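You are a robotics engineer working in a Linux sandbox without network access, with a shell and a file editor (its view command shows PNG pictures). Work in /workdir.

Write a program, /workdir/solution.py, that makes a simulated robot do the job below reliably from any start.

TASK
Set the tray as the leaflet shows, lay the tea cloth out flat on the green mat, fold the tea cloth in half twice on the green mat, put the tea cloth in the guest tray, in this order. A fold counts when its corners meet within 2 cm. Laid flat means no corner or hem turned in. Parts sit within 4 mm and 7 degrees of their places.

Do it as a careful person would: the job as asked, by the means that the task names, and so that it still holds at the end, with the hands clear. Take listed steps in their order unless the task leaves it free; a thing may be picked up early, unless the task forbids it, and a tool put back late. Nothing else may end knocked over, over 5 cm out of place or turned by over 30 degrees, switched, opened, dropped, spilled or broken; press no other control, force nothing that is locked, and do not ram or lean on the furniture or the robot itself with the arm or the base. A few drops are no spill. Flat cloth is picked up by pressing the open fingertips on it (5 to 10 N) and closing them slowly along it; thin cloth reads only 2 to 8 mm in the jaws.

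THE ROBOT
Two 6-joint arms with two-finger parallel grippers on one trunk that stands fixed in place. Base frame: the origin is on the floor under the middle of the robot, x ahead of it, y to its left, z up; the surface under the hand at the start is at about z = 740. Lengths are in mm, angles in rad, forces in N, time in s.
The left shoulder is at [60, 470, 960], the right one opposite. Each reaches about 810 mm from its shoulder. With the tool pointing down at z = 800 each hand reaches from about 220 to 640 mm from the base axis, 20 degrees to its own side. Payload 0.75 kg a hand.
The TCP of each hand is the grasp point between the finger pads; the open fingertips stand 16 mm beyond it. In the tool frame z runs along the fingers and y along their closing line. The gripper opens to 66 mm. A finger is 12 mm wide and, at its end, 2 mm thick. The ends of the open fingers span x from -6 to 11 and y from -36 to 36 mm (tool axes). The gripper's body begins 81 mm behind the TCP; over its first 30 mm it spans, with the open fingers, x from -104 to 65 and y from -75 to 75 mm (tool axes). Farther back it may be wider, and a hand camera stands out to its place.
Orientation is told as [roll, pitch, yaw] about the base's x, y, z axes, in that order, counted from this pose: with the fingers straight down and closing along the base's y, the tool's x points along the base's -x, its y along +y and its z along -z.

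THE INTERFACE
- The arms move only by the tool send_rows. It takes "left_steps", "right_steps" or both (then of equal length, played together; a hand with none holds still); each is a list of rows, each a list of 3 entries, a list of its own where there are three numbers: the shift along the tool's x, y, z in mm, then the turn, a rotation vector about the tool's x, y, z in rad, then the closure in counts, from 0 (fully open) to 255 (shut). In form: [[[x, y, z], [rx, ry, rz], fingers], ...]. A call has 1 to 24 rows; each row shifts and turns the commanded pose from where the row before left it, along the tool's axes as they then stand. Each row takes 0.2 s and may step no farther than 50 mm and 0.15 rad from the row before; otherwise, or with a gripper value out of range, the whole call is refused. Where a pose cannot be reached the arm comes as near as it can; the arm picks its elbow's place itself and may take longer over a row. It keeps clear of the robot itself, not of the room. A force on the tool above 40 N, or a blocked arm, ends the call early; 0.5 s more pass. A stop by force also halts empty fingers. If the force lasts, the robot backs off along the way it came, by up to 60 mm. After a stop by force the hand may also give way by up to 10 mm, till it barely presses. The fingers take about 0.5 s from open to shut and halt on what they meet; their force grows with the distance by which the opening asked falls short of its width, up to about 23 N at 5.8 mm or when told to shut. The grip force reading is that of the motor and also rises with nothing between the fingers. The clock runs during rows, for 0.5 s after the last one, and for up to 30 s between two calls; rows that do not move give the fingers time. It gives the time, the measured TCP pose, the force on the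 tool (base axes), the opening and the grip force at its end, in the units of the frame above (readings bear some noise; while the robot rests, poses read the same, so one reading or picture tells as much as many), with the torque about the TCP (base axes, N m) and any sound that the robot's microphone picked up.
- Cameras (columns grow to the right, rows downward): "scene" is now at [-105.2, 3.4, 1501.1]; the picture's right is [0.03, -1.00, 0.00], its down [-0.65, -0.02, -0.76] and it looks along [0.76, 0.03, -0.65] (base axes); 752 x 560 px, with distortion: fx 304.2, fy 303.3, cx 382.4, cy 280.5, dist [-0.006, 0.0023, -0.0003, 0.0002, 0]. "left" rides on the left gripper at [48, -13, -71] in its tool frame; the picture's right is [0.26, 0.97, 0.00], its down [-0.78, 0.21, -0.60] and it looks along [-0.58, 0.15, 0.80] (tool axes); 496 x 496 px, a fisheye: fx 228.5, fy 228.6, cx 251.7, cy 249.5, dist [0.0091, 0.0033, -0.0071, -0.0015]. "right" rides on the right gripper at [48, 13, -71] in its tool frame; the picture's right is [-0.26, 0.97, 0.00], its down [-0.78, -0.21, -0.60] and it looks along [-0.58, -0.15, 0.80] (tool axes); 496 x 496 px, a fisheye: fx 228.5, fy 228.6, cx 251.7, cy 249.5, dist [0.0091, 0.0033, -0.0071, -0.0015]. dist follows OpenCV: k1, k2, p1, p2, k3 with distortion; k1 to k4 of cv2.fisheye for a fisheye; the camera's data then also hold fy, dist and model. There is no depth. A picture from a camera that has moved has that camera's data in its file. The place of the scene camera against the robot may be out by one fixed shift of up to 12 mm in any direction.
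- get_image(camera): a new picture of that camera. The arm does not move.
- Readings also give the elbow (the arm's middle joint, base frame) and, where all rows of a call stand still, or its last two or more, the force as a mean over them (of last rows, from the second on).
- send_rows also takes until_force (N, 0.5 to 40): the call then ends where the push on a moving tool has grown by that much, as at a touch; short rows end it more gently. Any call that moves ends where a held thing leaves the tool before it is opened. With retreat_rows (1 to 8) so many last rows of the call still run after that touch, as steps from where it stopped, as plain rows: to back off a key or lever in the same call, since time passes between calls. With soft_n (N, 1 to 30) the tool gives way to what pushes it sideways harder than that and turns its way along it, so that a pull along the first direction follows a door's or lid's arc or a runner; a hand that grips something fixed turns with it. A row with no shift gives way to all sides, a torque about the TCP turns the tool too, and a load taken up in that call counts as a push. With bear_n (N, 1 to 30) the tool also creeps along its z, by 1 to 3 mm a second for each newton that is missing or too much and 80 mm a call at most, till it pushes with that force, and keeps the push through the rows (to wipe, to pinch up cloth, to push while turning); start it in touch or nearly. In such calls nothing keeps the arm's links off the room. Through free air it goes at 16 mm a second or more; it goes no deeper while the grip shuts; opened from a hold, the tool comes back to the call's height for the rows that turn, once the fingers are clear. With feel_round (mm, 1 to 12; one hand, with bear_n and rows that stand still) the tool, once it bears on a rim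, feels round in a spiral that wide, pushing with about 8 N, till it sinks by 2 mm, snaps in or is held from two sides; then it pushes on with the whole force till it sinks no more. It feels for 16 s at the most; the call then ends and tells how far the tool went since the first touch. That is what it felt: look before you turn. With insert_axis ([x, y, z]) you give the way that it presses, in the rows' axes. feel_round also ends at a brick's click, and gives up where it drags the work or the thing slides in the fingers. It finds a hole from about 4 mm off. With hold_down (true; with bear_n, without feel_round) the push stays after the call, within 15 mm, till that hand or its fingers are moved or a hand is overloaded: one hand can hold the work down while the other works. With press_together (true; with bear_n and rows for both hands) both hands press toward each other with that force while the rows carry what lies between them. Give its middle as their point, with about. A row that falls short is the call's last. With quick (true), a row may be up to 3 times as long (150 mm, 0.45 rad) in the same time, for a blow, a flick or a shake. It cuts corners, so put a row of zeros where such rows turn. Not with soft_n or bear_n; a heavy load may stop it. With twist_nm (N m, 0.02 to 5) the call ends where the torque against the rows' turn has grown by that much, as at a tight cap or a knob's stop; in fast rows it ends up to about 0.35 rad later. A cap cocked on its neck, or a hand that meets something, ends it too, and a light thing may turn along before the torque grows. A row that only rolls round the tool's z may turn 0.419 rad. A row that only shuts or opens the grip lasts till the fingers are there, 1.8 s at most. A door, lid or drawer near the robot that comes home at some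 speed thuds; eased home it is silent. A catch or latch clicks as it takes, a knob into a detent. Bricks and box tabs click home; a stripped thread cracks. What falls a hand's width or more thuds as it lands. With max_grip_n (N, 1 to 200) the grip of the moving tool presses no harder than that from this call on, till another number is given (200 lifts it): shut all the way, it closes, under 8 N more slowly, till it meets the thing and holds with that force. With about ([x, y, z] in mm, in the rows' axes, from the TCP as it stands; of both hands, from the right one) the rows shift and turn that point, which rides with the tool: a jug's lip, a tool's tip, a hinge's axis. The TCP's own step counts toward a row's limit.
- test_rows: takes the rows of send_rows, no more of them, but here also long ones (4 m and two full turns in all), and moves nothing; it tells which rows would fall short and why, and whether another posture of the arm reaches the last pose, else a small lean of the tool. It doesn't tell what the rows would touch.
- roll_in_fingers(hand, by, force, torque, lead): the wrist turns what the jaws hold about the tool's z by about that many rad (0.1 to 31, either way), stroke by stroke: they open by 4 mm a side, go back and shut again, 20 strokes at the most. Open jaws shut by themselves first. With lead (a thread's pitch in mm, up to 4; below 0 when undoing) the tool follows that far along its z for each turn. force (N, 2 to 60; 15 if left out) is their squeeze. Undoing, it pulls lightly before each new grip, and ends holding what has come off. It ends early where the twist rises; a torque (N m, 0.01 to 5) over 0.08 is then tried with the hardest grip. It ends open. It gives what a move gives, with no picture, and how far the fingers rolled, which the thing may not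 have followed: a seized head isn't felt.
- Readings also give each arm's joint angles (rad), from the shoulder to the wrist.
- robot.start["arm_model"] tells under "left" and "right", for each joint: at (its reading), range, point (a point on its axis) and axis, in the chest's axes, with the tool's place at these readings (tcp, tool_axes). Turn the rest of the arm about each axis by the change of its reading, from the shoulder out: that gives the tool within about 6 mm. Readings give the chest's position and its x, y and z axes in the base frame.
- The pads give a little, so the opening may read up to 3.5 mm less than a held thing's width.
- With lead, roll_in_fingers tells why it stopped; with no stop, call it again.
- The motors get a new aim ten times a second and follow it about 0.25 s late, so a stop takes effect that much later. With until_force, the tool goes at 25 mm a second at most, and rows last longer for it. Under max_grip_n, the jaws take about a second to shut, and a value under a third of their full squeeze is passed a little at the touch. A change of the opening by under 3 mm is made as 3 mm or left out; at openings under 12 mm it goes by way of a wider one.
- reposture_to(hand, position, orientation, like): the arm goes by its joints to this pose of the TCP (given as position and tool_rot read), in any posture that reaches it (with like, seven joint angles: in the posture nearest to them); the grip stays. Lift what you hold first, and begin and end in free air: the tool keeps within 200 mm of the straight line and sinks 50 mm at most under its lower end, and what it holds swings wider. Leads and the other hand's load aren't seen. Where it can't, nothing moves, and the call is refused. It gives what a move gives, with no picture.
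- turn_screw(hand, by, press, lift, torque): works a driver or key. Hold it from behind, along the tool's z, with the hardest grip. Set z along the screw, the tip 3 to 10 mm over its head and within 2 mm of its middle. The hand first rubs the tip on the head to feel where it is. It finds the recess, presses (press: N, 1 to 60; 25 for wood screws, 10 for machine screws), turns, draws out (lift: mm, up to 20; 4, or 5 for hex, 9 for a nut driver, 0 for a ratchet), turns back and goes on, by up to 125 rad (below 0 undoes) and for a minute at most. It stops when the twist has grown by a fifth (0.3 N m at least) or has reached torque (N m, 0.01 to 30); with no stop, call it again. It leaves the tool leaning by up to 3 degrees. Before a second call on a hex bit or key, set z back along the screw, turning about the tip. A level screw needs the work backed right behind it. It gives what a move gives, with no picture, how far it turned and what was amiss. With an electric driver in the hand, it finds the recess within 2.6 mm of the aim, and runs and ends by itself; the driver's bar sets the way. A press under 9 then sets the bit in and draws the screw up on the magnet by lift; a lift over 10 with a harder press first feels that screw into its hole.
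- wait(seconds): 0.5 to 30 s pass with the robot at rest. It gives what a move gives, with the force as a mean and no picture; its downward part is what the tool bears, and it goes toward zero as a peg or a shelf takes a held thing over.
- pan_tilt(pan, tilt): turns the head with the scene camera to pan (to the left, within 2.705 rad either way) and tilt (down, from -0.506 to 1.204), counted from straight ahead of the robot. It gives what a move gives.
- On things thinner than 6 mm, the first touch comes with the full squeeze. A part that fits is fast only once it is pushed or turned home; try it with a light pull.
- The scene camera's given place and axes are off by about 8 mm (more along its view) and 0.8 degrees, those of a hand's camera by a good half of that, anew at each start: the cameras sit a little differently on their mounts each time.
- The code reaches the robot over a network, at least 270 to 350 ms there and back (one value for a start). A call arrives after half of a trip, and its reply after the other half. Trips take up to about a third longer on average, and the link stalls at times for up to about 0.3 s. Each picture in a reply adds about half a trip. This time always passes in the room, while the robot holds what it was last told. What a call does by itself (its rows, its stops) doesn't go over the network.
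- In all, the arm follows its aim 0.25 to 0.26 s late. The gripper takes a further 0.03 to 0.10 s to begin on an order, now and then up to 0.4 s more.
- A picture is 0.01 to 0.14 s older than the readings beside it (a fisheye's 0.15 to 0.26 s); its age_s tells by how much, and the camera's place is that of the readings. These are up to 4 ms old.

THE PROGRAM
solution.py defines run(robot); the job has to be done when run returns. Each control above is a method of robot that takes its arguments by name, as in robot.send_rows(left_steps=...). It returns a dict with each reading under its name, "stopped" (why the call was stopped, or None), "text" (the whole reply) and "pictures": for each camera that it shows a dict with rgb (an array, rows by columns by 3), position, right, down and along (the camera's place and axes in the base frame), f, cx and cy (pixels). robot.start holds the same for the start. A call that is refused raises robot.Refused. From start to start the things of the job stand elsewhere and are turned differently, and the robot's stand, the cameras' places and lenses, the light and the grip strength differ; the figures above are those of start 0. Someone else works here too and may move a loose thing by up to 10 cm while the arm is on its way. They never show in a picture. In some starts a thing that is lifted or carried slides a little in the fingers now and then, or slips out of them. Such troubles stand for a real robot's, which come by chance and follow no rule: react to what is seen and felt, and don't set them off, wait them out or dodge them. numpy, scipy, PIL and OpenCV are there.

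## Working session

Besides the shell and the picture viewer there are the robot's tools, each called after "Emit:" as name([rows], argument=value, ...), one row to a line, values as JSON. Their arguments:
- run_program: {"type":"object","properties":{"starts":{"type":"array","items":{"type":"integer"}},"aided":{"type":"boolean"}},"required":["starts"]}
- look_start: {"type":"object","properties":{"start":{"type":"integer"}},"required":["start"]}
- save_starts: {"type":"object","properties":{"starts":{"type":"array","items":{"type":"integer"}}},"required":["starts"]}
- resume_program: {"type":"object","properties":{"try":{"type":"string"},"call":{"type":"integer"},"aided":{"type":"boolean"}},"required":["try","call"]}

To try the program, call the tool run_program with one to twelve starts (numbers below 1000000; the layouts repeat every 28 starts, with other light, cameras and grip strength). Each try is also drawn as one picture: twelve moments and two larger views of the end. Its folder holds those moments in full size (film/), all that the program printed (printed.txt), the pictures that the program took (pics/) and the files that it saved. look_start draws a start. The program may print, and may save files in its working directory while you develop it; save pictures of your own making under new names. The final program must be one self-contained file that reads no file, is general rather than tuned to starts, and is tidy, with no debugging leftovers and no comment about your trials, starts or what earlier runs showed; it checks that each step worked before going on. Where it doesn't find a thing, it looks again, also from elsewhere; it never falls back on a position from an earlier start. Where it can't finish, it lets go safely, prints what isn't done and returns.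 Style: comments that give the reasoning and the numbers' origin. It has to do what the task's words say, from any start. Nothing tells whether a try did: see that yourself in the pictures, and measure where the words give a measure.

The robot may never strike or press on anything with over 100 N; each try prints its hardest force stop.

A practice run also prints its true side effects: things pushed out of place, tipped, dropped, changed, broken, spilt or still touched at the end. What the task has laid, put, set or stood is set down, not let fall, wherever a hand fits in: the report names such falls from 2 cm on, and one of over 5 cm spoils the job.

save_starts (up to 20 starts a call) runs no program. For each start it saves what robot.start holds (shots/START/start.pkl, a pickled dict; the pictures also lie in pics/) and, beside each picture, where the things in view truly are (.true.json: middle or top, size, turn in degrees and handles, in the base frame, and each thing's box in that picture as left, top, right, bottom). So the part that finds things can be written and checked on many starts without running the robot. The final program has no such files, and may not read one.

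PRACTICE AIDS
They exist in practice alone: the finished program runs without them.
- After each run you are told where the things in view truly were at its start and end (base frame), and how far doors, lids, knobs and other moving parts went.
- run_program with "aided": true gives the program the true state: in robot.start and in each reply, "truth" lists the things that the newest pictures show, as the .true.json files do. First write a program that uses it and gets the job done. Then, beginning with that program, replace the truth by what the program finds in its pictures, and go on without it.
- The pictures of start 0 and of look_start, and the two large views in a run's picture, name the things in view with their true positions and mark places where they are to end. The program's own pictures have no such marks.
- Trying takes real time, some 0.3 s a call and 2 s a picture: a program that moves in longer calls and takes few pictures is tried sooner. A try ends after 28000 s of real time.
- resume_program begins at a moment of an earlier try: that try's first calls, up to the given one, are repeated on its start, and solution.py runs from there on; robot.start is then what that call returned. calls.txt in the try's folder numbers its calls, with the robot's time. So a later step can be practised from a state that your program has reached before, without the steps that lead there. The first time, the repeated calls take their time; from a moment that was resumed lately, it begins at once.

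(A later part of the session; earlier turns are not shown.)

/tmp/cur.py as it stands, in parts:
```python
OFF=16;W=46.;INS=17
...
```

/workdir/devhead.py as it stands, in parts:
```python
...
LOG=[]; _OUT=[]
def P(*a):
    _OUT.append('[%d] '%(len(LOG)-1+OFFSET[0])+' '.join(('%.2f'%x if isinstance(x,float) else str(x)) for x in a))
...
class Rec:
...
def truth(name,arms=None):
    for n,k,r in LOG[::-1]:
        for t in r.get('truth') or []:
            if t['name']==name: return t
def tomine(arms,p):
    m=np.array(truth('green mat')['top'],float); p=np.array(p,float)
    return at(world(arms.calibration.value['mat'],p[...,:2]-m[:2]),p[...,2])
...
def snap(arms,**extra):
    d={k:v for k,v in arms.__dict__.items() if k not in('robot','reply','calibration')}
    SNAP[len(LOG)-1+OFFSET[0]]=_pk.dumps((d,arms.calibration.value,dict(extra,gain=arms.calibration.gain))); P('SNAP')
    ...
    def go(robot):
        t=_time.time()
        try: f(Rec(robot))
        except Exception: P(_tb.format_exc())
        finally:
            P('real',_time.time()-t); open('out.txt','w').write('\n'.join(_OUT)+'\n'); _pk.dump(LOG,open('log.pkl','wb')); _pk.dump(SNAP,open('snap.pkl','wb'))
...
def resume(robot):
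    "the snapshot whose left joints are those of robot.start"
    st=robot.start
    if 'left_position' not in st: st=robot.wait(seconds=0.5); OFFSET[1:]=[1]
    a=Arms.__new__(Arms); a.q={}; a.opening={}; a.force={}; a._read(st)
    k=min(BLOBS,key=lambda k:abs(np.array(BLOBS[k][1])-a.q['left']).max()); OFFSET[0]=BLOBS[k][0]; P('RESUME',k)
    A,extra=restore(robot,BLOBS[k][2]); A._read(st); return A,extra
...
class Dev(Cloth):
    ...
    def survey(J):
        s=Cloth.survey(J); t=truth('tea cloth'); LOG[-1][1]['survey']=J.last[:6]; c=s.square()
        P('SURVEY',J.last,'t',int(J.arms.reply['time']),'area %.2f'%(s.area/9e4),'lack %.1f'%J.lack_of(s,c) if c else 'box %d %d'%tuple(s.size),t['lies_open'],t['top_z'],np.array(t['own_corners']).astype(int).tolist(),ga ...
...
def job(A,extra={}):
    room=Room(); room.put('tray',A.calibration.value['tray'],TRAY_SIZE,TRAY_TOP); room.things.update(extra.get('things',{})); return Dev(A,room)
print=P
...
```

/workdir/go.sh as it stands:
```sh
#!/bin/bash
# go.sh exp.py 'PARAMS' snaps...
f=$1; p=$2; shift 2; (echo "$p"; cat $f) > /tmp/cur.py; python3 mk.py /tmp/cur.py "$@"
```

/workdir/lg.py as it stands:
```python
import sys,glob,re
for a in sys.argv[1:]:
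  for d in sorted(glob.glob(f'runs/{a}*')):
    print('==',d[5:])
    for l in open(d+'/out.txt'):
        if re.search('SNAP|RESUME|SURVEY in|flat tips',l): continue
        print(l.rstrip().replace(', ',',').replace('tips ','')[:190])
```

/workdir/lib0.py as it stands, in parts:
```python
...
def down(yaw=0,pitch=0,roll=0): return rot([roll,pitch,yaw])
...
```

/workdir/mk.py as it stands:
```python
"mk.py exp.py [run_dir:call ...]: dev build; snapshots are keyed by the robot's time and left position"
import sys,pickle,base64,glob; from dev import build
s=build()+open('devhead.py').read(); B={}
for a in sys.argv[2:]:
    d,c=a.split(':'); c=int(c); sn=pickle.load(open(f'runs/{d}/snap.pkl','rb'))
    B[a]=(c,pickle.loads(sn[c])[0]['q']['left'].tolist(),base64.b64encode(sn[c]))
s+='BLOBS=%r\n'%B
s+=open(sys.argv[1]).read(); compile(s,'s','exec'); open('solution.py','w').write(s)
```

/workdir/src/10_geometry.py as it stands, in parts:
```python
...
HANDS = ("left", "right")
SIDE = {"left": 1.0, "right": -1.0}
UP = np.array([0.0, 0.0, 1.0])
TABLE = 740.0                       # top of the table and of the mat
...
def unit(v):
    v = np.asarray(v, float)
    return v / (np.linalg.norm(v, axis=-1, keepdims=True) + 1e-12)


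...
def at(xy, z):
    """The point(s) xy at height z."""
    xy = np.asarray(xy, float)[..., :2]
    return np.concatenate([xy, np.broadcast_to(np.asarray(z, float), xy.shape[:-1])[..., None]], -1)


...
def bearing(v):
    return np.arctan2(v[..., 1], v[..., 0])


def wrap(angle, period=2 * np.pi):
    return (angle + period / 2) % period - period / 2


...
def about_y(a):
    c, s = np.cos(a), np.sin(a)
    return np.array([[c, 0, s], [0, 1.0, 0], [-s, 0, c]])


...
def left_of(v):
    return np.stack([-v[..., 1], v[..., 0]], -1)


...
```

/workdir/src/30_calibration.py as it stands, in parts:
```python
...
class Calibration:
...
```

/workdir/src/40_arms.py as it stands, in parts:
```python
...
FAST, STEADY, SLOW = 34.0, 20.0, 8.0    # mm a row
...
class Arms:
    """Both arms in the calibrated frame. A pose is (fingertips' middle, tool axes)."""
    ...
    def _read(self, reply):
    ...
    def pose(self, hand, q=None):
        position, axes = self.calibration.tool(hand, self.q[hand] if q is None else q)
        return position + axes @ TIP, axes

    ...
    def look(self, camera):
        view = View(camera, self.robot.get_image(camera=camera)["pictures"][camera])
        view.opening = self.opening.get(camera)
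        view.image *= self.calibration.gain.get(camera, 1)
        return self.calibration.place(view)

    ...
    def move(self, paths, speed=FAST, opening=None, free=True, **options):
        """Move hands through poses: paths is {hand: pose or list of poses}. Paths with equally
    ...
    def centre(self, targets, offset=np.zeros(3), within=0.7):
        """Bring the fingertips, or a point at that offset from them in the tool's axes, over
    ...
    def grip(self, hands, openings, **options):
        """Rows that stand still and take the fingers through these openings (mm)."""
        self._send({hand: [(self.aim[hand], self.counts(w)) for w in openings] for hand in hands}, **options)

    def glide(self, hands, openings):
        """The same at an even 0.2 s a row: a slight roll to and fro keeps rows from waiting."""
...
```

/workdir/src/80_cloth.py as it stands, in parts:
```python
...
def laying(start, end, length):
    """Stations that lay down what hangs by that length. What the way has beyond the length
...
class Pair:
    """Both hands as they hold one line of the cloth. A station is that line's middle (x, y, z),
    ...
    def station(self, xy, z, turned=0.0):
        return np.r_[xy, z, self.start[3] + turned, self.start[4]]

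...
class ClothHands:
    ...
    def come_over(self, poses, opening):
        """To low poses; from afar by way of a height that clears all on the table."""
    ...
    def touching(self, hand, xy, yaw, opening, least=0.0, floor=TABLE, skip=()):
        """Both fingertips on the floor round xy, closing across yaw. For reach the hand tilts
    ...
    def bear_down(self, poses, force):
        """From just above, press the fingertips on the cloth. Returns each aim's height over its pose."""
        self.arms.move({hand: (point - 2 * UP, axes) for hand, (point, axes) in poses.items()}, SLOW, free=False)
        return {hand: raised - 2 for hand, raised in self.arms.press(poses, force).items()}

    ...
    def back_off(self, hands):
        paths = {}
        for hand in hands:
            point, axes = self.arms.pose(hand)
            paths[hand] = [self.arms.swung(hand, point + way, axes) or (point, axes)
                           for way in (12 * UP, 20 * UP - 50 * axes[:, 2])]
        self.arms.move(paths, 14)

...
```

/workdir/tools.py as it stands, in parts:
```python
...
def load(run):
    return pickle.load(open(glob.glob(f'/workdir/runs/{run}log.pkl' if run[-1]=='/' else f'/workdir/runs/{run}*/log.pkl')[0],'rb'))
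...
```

Emit:
resume_program(try="033_start18", call=126, aided=true)

```text
start 18: the program ran to its end; ended at 318 s after 25 calls; force stops 0; side effects: none; picture: runs/054_start18/film.png
truly, at the start (base frame, mm): drip bowl middle [587.0, 402.0, 755.0], turned -148.0 degrees; tea mug middle [741.0, 437.0, 777.0], turned -61.0 degrees; tea infuser middle [753.0, 345.0, 764.0], turned 76.0 degrees; mug lid middle [627.0, 505.0, 754.0], turned -81.0 degrees; tea cloth middle [397.0, 379.0, 760.0], its own corners [[301.0, 433.0, 750.0], [359.0, 273.0, 749.0], [487.0, 315.0, 745.0], [446.0, 488.0, 745.0]], 32% lying open; green mat top [465.0, 30.0, 740.0], turned -90.0 degrees; tray top [413.0, -300.0, 746.0], turned -90.0 degrees; bamboo basket middle [399.0, 380.0, 755.0], turned -72.0 degrees
truly, at the end (base frame, mm): drip bowl middle [587.0, 402.0, 755.0], turned -148.0 degrees; tea mug middle [741.0, 437.0, 777.0], turned -61.0 degrees; tea infuser middle [753.0, 345.0, 764.0], turned 76.0 degrees; mug lid middle [627.0, 505.0, 754.0], turned -81.0 degrees; tea cloth middle [391.0, 5.0, 743.0], its own corners [[474.0, 160.0, 743.0], [471.0, -141.0, 741.0], [449.0, -143.0, 747.0], [448.0, 157.0, 746.0]], 54% lying open; green mat top [465.0, 30.0, 740.0], turned -90.0 degrees; tray top [413.0, -300.0, 746.0], turned -90.0 degrees; guest tray middle [460.0, -300.0, 748.0], turned -180.0 degrees; bamboo basket middle [395.0, 378.0, 755.0], turned -73.0 degrees
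```

```bash
cd /workdir; python3 lg.py 051 052 053 054 | cut -c1-175
```

```text
== 051_start22
[134] down ('l',46.0,[-158,22,2],[140,17,-1]) ('r',46.0,[-157,-22,1],[139,-16,2]) 749.00
[137] shut ('l',4.2,[-146,18,3],[119,24,-1]) ('r',5.1,[-134,-27,1],[127,-17,2]) 760.00
[140] hang ('l',2.0,[-17,11,-148],[0,26,-116]) ('r',2.2,[-2,-30,-134],[11,-9,-134]) 929.00
[149] free ('l',31.9,[130,12,-83],[114,25,-83]) ('r',32.1,[123,-24,-76],[130,-4,-70]) 757.00
[149] RESULT 8 46.00 [('left',[16.0,-13.0,0.0]),('right',[-7.0,-20.0,-6.0])]
[149] real 72.43
== 052_start18
[135] down ('l',46.4,[-156,18,2],[140,19,2]) ('r',46.1,[-154,-19,-1],[137,-18,-1]) 747.00
[138] shut ('l',4.3,[-135,21,2],[128,19,2]) ('r',3.8,[-126,-20,-1],[122,-21,-1]) 761.00
[141] hang ('l',2.3,[-2,19,-134],[8,4,-135]) ('r',3.5,[-3,-14,-132],[-3,-25,-106]) 926.00
[150] free ('l',32.2,[120,17,-84],[131,6,-80]) ('r',31.6,[122,-10,-80],[112,-23,-80]) 756.00
[150] RESULT 8 46.00 [('left',[-11.0,11.0,-4.0]),('right',[10.0,13.0,0.0])]
[150] real 72.67
== 053_start18
[135] down ('l',46.7,[-148,19,2],[149,19,2]) ('r',46.1,[-147,-17,-1],[147,-19,-1]) 747.00
[138] shut ('l',2.3,[-132,22,2],[131,18,2]) ('r',5.2,[-129,-17,-1],[131,-21,-1]) 760.00
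[141] hang ('l',2.3,[-1,19,-135],[11,15,-132]) ('r',2.3,[-8,-14,-133],[-6,-14,-133]) 925.00
[150] free ('l',32.2,[125,16,-81],[130,16,-75]) ('r',32.2,[120,-12,-82],[133,-14,-82]) 756.00
[150] RESULT 0 46.00 [('left',[-5.0,-0.0,-6.0]),('right',[-13.0,2.0,0.0])]
[150] real 78.48
== 054_start18
[136] down ('l',46.4,[-165,20,2],[132,17,2]) ('r',46.1,[-164,-16,-1],[130,-17,-1]) 747.00
[139] shut ('l',4.1,[-148,24,2],[116,20,2]) ('r',2.0,[-144,-18,0],[114,-22,-1]) 761.00
[142] hang ('l',2.3,[-1,20,-150],[13,14,-116]) ('r',2.0,[-9,-12,-148],[-7,-13,-118]) 926.00
[151] free ('l',32.5,[139,20,-81],[113,17,-78]) ('r',32.2,[137,-13,-82],[115,-15,-76]) 757.00
[151] RESULT 16 46.00 [('left',[26.0,3.0,-3.0]),('right',[22.0,2.0,-6.0])]
[151] real 78.35
```

```bash
cd /workdir
cat > exp/e35.py <<'E'
@harness
def run(robot):
    A,x=resume(robot); J=job(A,x); A.look('scene'); C=tomine(A,truth('tea cloth')['own_corners']); m=C.mean(0)
    ix={h:[int(np.argmax((C[:,:2]-m[:2])@[s,SIDE[h]])) for s in (-1,1)] for h in HANDS}
    ends={h:C[ix[h],:2] for h in HANDS}; line=unit(ends['left'].mean(0)-ends['right'].mean(0)); ahead=-left_of(line)
    poses={h:J.touching(h,ends[h].mean(0)+OFF*ahead-SIDE[h]*INS*line,bearing(-SIDE[h]*line),W) for h in HANDS}
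    def rel(tag):
        A.look('scene'); LOG[-1][1]['survey']=tag; t=truth('tea cloth'); C=tomine(A,t['own_corners']); out=[]
        for h in HANDS:
            p=A.pose(h)[0]; out.append((h[0],A.opening[h],*[np.round([(C[i,:2]-p[:2])@ahead,(C[i,:2]-p[:2])@line,C[i,2]-p[2]]).astype(int).tolist() for i in ix[h]]))
        P(tag,*out,t['top_z'],'=>',[(C[ix[h][0]]-C[ix[h][1]]).round().astype(int).tolist()[:2] for h in HANDS]); return C
    J.come_over({h:(p+30*UP,R) for h,(p,R) in poses.items()},W); A.move({h:(p+6*UP,R) for h,(p,R) in poses.items()},SLOW); A.centre({h:poses[h][0] for h in HANDS})
    J.bear_down(poses,7)
    A.glide(poses,np.linspace(W,14,9)[1:]); A.grip(poses,[0,0]); rel('shut')
    pair=Pair(A,poses); s=pair.start.copy(); tr=wrap(np.pi/2-s[3])
    pair.go([pair.station(s[:2],915)],12); A.grip(HANDS,[0]*2); rel('hang')
    way=np.array([-1.,0]); crease=np.r_[J.mat[0]-100,s[1]]; ahead=-way; line=np.array([0,1.])
    def lay(brush,lean,length=134.,zend=16):
        end=pair.station(crease,TABLE+zend,tr); down=laying(pair.station(crease-(length+brush)*way,0.,tr),end,length-zend+10)
        pair.go([down[0]+[0,0,25,0,0]],12); A.grip(HANDS,[0]*3)
        paths=pair.paths(down); sh=np.linspace(0,1,len(down))
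        A.move({h:[(p,about_y(-lean*k)@R) for (p,R),k in zip(paths[h],sh)] for h in HANDS},10)
    def drag(d,z): A.move({h:(at(A.pose(h)[0][:2]+d*way,z),A.pose(h)[1]) for h in HANDS},8)
    def lift(): pair.go([pair.station(crease+[40,0],830,tr),pair.station(crease+[90,0],915,tr)],12)
    lay(20,0); rel('plain'); drag(8,745); rel('low'); drag(30,745); rel('dragged'); lift()
    lay(50,0); rel('brush50'); lift()
    lay(0,0); rel('brush0'); lift()
    lay(20,.6); rel('lean'); drag(8,746); rel('low'); drag(20,746); rel('dragged')
    A.grip(HANDS,[24.]); J.back_off(HANDS); C=rel('free'); J.survey()
E
S="035_start1:215 035_start26:173 034_start22:122 033_start18:126"; ./go.sh exp/e35.py 'OFF=0;W=49.;INS=17' $S
```

```text
(no output)
```

Emit:
resume_program(try="034_start22", call=122, aided=true)

```text
start 22: the program ran to its end; ended at 404 s after 51 calls; force stops 0; side effects: none; picture: runs/055_start22/film.png
truly, at the start (base frame, mm): drip bowl middle [605.0, 271.0, 755.0], turned -81.0 degrees; tea mug middle [740.0, 322.0, 777.0], turned 99.0 degrees; tea infuser middle [618.0, 445.0, 764.0], turned -53.0 degrees; mug lid middle [527.0, 377.0, 754.0], turned 92.0 degrees; tea cloth middle [361.0, 362.0, 760.0], its own corners [[282.0, 439.0, 750.0], [296.0, 270.0, 749.0], [430.0, 276.0, 745.0], [437.0, 454.0, 745.0]], 32% lying open; green mat top [465.0, 30.0, 740.0], turned -90.0 degrees; tray top [413.0, -300.0, 746.0], turned -90.0 degrees; bamboo basket middle [363.0, 362.0, 755.0], turned -88.0 degrees
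truly, at the end (base frame, mm): drip bowl middle [605.0, 271.0, 755.0], turned -81.0 degrees; tea mug middle [740.0, 322.0, 777.0], turned 99.0 degrees; tea infuser middle [618.0, 445.0, 764.0], turned -53.0 degrees; mug lid middle [527.0, 377.0, 754.0], turned 92.0 degrees; tea cloth middle [401.0, 32.0, 743.0], its own corners [[473.0, -124.0, 743.0], [472.0, -116.0, 747.0], [469.0, 179.0, 742.0], [471.0, 177.0, 741.0]], 52% lying open; green mat top [465.0, 30.0, 740.0], turned -90.0 degrees; tray top [413.0, -300.0, 746.0], turned -90.0 degrees; bamboo basket middle [363.0, 360.0, 755.0], turned -88.0 degrees; red tin middle [410.0, -970.0, 750.0], turned -90.0 degrees
```

Emit:
resume_program(try="035_start26", call=173, aided=true)

```text
start 26: the program ran to its end; ended at 494 s after 53 calls; force stops 0; side effects: none; picture: runs/056_start26/film.png
truly, at the start (base frame, mm): drip bowl middle [605.0, 430.0, 755.0], turned 135.0 degrees; tea mug middle [540.0, 234.0, 777.0], turned -115.0 degrees; tea infuser middle [593.0, 332.0, 764.0], turned 91.0 degrees; mug lid middle [712.0, 299.0, 754.0], turned 69.0 degrees; tea cloth middle [365.0, 235.0, 760.0], its own corners [[289.0, 315.0, 750.0], [296.0, 145.0, 749.0], [431.0, 147.0, 745.0], [445.0, 324.0, 745.0]], 32% lying open; green mat top [465.0, -70.0, 740.0], turned -90.0 degrees; tray top [413.0, -400.0, 746.0], turned -90.0 degrees; bamboo basket middle [367.0, 235.0, 755.0], turned -90.0 degrees; guest tray middle [460.0, -400.0, 748.0], turned 180.0 degrees
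truly, at the end (base frame, mm): drip bowl middle [605.0, 430.0, 755.0], turned 135.0 degrees; tea mug middle [540.0, 234.0, 777.0], turned -115.0 degrees; tea infuser middle [593.0, 332.0, 764.0], turned 91.0 degrees; mug lid middle [712.0, 299.0, 754.0], turned 69.0 degrees; tea cloth middle [449.0, -149.0, 751.0], its own corners [[370.0, -136.0, 743.0], [464.0, -219.0, 744.0], [453.0, -227.0, 747.0], [593.0, -86.0, 741.0]], 42% lying open; green mat top [465.0, -70.0, 740.0], turned -90.0 degrees; tray top [413.0, -400.0, 746.0], turned -90.0 degrees; guest tray middle [460.0, -400.0, 748.0], turned 180.0 degrees
```

```bash
cd /workdir; python3 lg.py 055 056 | cut -c1-175
```

```text
== 055_start22
[134] shut ('l',4.4,[-131,25,3],[131,27,-1]) ('r',2.2,[-133,-25,1],[128,-20,3]) 762.00 => [[-261,-12],[-260,-16]]
[137] hang ('l',2.0,[-18,18,-133],[-5,20,-131]) ('r',2.2,[-7,-24,-136],[9,-14,-133]) 930.00 => [[-13,-3],[-16,-11]]
[142] plain ('l',2.0,[119,19,-13],[129,19,-13]) ('r',2.2,[121,-23,-15],[127,-16,-9]) 768.00 => [[-10,0],[-6,-7]]
[144] low ('l',2.0,[125,18,-4],[132,18,-4]) ('r',2.2,[129,-22,-3],[132,-17,2]) 759.00 => [[-7,0],[-3,-5]]
[146] dragged ('l',2.0,[130,16,-3],[133,17,-2]) ('r',2.2,[129,-24,-2],[131,-18,3]) 758.00 => [[-3,-1],[-2,-6]]
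[152] brush50 ('l',2.0,[123,19,-12],[129,19,-11]) ('r',2.2,[124,-22,-13],[127,-14,-8]) 769.00 => [[-6,0],[-3,-8]]
[158] brush0 ('l',2.0,[116,19,-14],[124,20,-14]) ('r',2.2,[120,-22,-12],[124,-14,-7]) 768.00 => [[-8,-1],[-4,-8]]
[164] lean ('l',2.0,[126,17,-13],[132,18,-12]) ('r',2.2,[125,-20,-12],[132,-12,-7]) 766.00 => [[-6,-1],[-7,-8]]
[166] low ('l',2.0,[133,17,-6],[133,19,-5]) ('r',2.2,[133,-21,-3],[134,-13,2]) 759.00 => [[0,-2],[-1,-8]]
[168] dragged ('l',2.0,[134,18,-6],[132,20,-5]) ('r',2.2,[136,-20,-2],[135,-12,2]) 759.00 => [[2,-2],[1,-8]]
[171] free ('l',24.0,[162,19,-68],[160,21,-67]) ('r',24.2,[165,-22,-67],[164,-14,-63]) 756.00 => [[2,-2],[1,-8]]
[173] real 171.08
== 056_start26
[187] shut ('l',1.5,[-132,30,0],[158,4,-2]) ('r',2.3,[-130,-19,4],[129,-33,-1]) 755.00 => [[-289,40],[-258,27]]
[190] hang ('l',0.0,[-126,-80,-181],[151,-106,-183]) ('r',2.3,[10,-26,-130],[-13,-60,-108]) 926.00 => [[-275,40],[25,32]]
[195] plain ('l',0.0,[-16,-142,-15],[236,-119,-17]) ('r',2.3,[108,-29,-9],[107,-49,-14]) 790.00 => [[-252,-23],[1,20]]
[197] low ('l',0.0,[-8,-142,-2],[244,-119,-4]) ('r',2.3,[117,-30,1],[104,-59,-5]) 782.00 => [[-252,-23],[13,29]]
[199] dragged ('l',0.0,[18,-139,0],[266,-135,-2]) ('r',2.3,[123,-32,-2],[103,-65,-1]) 775.00 => [[-248,-4],[20,33]]
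[205] brush50 ('l',0.0,[10,-197,-13],[233,-132,-15]) ('r',2.1,[103,-51,-9],[110,-38,-11]) 778.00 => [[-223,-65],[-7,-13]]
[211] brush0 ('l',0.0,[5,-194,-14],[229,-130,-16]) ('r',2.1,[89,-19,-15],[91,-27,-7]) 778.00 => [[-224,-64],[-2,8]]
[217] lean ('l',0.0,[4,-195,-17],[230,-131,-19]) ('r',2.1,[97,-12,-13],[113,-21,-8]) 777.00 => [[-227,-65],[-16,9]]
[219] low ('l',0.0,[12,-195,-3],[239,-131,-5]) ('r',2.1,[104,-13,-5],[115,-25,0]) 776.00 => [[-227,-64],[-11,12]]
[221] dragged ('l',0.0,[30,-193,-3],[253,-142,-4]) ('r',2.1,[126,-18,-3],[115,-26,-1]) 774.00 => [[-223,-51],[11,8]]
[224] free ('l',23.9,[58,-194,-66],[281,-143,-68]) ('r',23.9,[156,-17,-66],[145,-25,-63]) 774.00 => [[-223,-51],[11,8]]
[226] real 165.04
```

```bash
cd /workdir; cat > lev.py <<'E'
import sys; from tools import *; import dev
S=dev.ns(); np.set_printoptions(precision=1,suppress=True,linewidth=200)
for run in sys.argv[1:]:
    d=glob.glob(f'runs/{run}*')[0]; sn=pickle.load(open(d+'/snap.pkl','rb')); v=pickle.loads(sn[max(sn)])[1]
    A=S.Arms.__new__(S.Arms); A.q={};A.opening={};A.force={}; A.calibration=S.Calibration(v['mat'],v['tray']); A.calibration.value=v
    print(run); n=0
    for i,(nm,k,r) in enumerate(load(run)):
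        if 'left_position' not in r: continue
        A._read(r); out=[]
        if A.pose('left')[0][2]>750 and A.pose('right')[0][2]>750: continue
        for h in S.HANDS:
            p,R=A.pose(h); out+=[h[0],p,'roll %.1f tilt %.1f w %.0f'%(np.degrees(R[2,1]*np.sign(R[0,1])),np.degrees(R[2,0]),A.opening[h]),A.force[h]]
        print(i,*out); n+=1
        if n>6: break
E
python3 lev.py 056 055 053 037 036
```

```text
056
3 l [458.4  59.8 745.4] roll 0.1 tilt -0.0 w 49 [-2.9  3.6  0.3] r [ 443.2 -197.2  746.4] roll -0.1 tilt -0.1 w 49 [-0.6  0.5  1.3]
4 l [456.5  61.3 744.8] roll -0.6 tilt 0.5 w 49 [-4.6  4.5  0.7] r [ 443.1 -197.2  746.2] roll -0.1 tilt -0.1 w 49 [0.9 0.3 1. ]
5 l [456.6  61.2 745. ] roll -0.6 tilt 0.5 w 49 [-4.5  4.5  1.4] r [ 442.9 -197.3  746. ] roll -0.2 tilt -0.0 w 49 [0.4 0.4 0. ]
6 l [456.6  61.1 745. ] roll -0.6 tilt 0.5 w 49 [-3.4  4.4  0.8] r [ 442.9 -197.2  745.6] roll -0.2 tilt -0.0 w 49 [0.1 0.7 1.8]
7 l [456.8  60.8 745. ] roll -0.6 tilt 0.4 w 49 [ 2.5 -1.8 -0.3] r [ 442.7 -197.4  745.3] roll -0.2 tilt -0.0 w 49 [ 0.4 -0.9  1.1]
8 l [461.7  57.  743.4] roll 0.8 tilt -0.6 w 49 [ 3.7 -4.8 -1.1] r [ 443.7 -197.1  741.6] roll 0.0 tilt -0.2 w 49 [-2.7 -1.   8.2]
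9 l [461.8  56.6 742.5] roll 1.2 tilt -0.9 w 49 [ 2.7 -2.9 -0.9] r [ 443.8 -197.1  741.6] roll 0.0 tilt -0.2 w 49 [-2.7 -2.7 10.2]
055
3 l [431.9 155.  743.7] roll -0.2 tilt 0.3 w 49 [-1.   1.5  1.4] r [441.5 -99.9 746.3] roll -0.1 tilt -0.2 w 49 [-2.9 -3.4  0.1]
4 l [431.9 154.9 743.6] roll -0.2 tilt 0.3 w 49 [-0.6  0.5  1.5] r [ 441.3 -101.   746.6] roll -0.5 tilt 0.0 w 49 [-3.8 -3.1  1.4]
5 l [431.9 154.9 743.5] roll -0.2 tilt 0.3 w 49 [-0.2  0.4  0.7] r [ 443.  -102.6  746.5] roll -0.5 tilt 0.0 w 49 [-1.4 -0.8  1.4]
6 l [431.9 154.9 743.3] roll -0.2 tilt 0.3 w 49 [-0.6  0.9  1.5] r [ 443.3 -102.4  746.4] roll -0.3 tilt -0.0 w 49 [1.3 0.6 0.4]
7 l [431.8 154.8 743.2] roll -0.2 tilt 0.3 w 49 [-2.4  0.9  1.9] r [ 443.4 -103.   746.2] roll -0.5 tilt 0.1 w 49 [ 1.3 -0.3  0.6]
8 l [433.9 153.1 741.9] roll 0.3 tilt -0.2 w 49 [-1.   0.6  4.2] r [ 445.8 -101.8  741.8] roll 0.3 tilt -0.2 w 49 [-0.1  0.2  6.8]
9 l [434.2 152.8 741.8] roll 0.5 tilt -0.3 w 49 [-1.8  1.   7.4] r [ 445.8 -101.8  741.7] roll 0.4 tilt -0.2 w 49 [ 0.8 -0.2  8.5]
053
3 l [423.9 136.4 744.8] roll 0.3 tilt 0.2 w 46 [0.8 0.  1.7] r [ 440.2 -128.1  745. ] roll -0.1 tilt -0.0 w 46 [-0.7 -0.1  0.4]
4 l [421.9 136.4 743.8] roll 0.3 tilt 0.3 w 46 [1.4 0.2 0.1] r [ 439.4 -129.   743.1] roll -0.2 tilt 0.1 w 46 [-2.9 -2.7  1. ]
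5 l [421.5 136.6 743.4] roll 0.2 tilt 0.4 w 46 [-0.3  0.1  0.6] r [ 441.7 -127.4  742.7] roll 0.3 tilt -0.3 w 46 [-1.9 -1.2  0.6]
6 l [421.3 136.9 741.7] roll 0.1 tilt 0.2 w 46 [-1.6  1.2  1.2] r [ 441.8 -127.4  742.6] roll 0.3 tilt -0.3 w 46 [-2.1 -1.9  1.5]
7 l [424.4 135.  741.6] roll 0.8 tilt -0.4 w 46 [0.  0.  1.7] r [ 442.  -127.3  742.5] roll 0.1 tilt -0.1 w 46 [-3.3 -2.1  1.6]
8 l [424.4 134.9 741.2] roll 0.4 tilt -0.0 w 47 [-2.4  1.8  5. ] r [ 442.  -127.2  742.4] roll 0.1 tilt -0.1 w 46 [-2.  -2.9  8.6]
10 l [425.1 134.7 741.1] roll 0.3 tilt -0.0 w 12 [-1.4  0.2  4.4] r [ 443.3 -126.5  742.1] roll 0.3 tilt -0.2 w 13 [-3.2 -2.3  8.1]
037
5 l [458.8  57.1 742. ] roll 0.5 tilt -0.4 w 57 [ 1.6 -0.8  9.5] r [ 445.  -202.8  741.8] roll 0.4 tilt -0.3 w 58 [-0.1 -0.5 12. ]
6 l [458.8  57.1 742. ] roll 0.5 tilt -0.5 w 57 [2.  0.  8.5] r [ 445.  -202.8  741.8] roll 0.4 tilt -0.3 w 58 [-1. -1. 11.]
7 l [458.7  57.1 742. ] roll 0.5 tilt -0.5 w 57 [1.1 0.8 8.9] r [ 444.8 -202.8  741.8] roll 0.4 tilt -0.3 w 58 [-0.8 -0.2  7.5]
9 l [455.9  54.7 741.8] roll 0.3 tilt -0.3 w 14 [0.7 0.9 7.3] r [ 442.8 -201.3  741.7] roll 0.4 tilt -0.1 w 14 [-0.3 -0.7  4.2]
10 l [456.   54.5 741.8] roll 0.2 tilt -0.3 w 5 [-0.2  0.1  7.4] r [ 443.1 -201.3  741.7] roll 0.4 tilt -0.1 w 6 [0.5 0.6 6. ]
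036
5 l [456.4  58.8 741.3] roll 0.1 tilt -0.2 w 58 [-5.5  5.2  8.1] r [ 457.7 -198.3  742.7] roll 0.3 tilt -0.8 w 58 [-2.3 -0.9  7.1]
7 l [456.9  57.5 741.4] roll 0.2 tilt -0.3 w 14 [-3.2  2.6  7.6] r [ 460.1 -196.3  742.8] roll 0.8 tilt -1.0 w 14 [-3.  -1.8  6.4]
8 l [457.   57.2 741.4] roll 0.1 tilt -0.3 w 3 [-2.5  2.2  7.6] r [ 461.3 -196.6  742.9] roll 1.0 tilt -1.0 w 2 [-0.3 -0.2  7. ]
```

```bash
cd /workdir && ls && wc -l src/*.py
```

```text
brief.py
carve.py
chain.py
colstat.py
crop.py
dev.py
devhead.py
edges.py
errmodel.py
exp
fingerfit.py
fric.py
fric2.py
go.sh
kin.py
lev.py
lg.py
lib0.py
lsall.py
mk.py
pics
posefit.py
runs
shots
show.py
solution.py
src
start0
surv.py
t1.py
t2.py
t3.py
t4.py
t5.py
t6.py
t7.py
t8.py
t9.py
t_acc.py
t_cal.py
tools.py
v
  146 src/10_geometry.py
  162 src/20_pictures.py
  180 src/30_calibration.py
  282 src/40_arms.py
   91 src/50_room.py
  123 src/70_seeing_cloth.py
  218 src/80_cloth.py
  231 src/82_spreading.py
  104 src/84_folding.py
 1537 total
```

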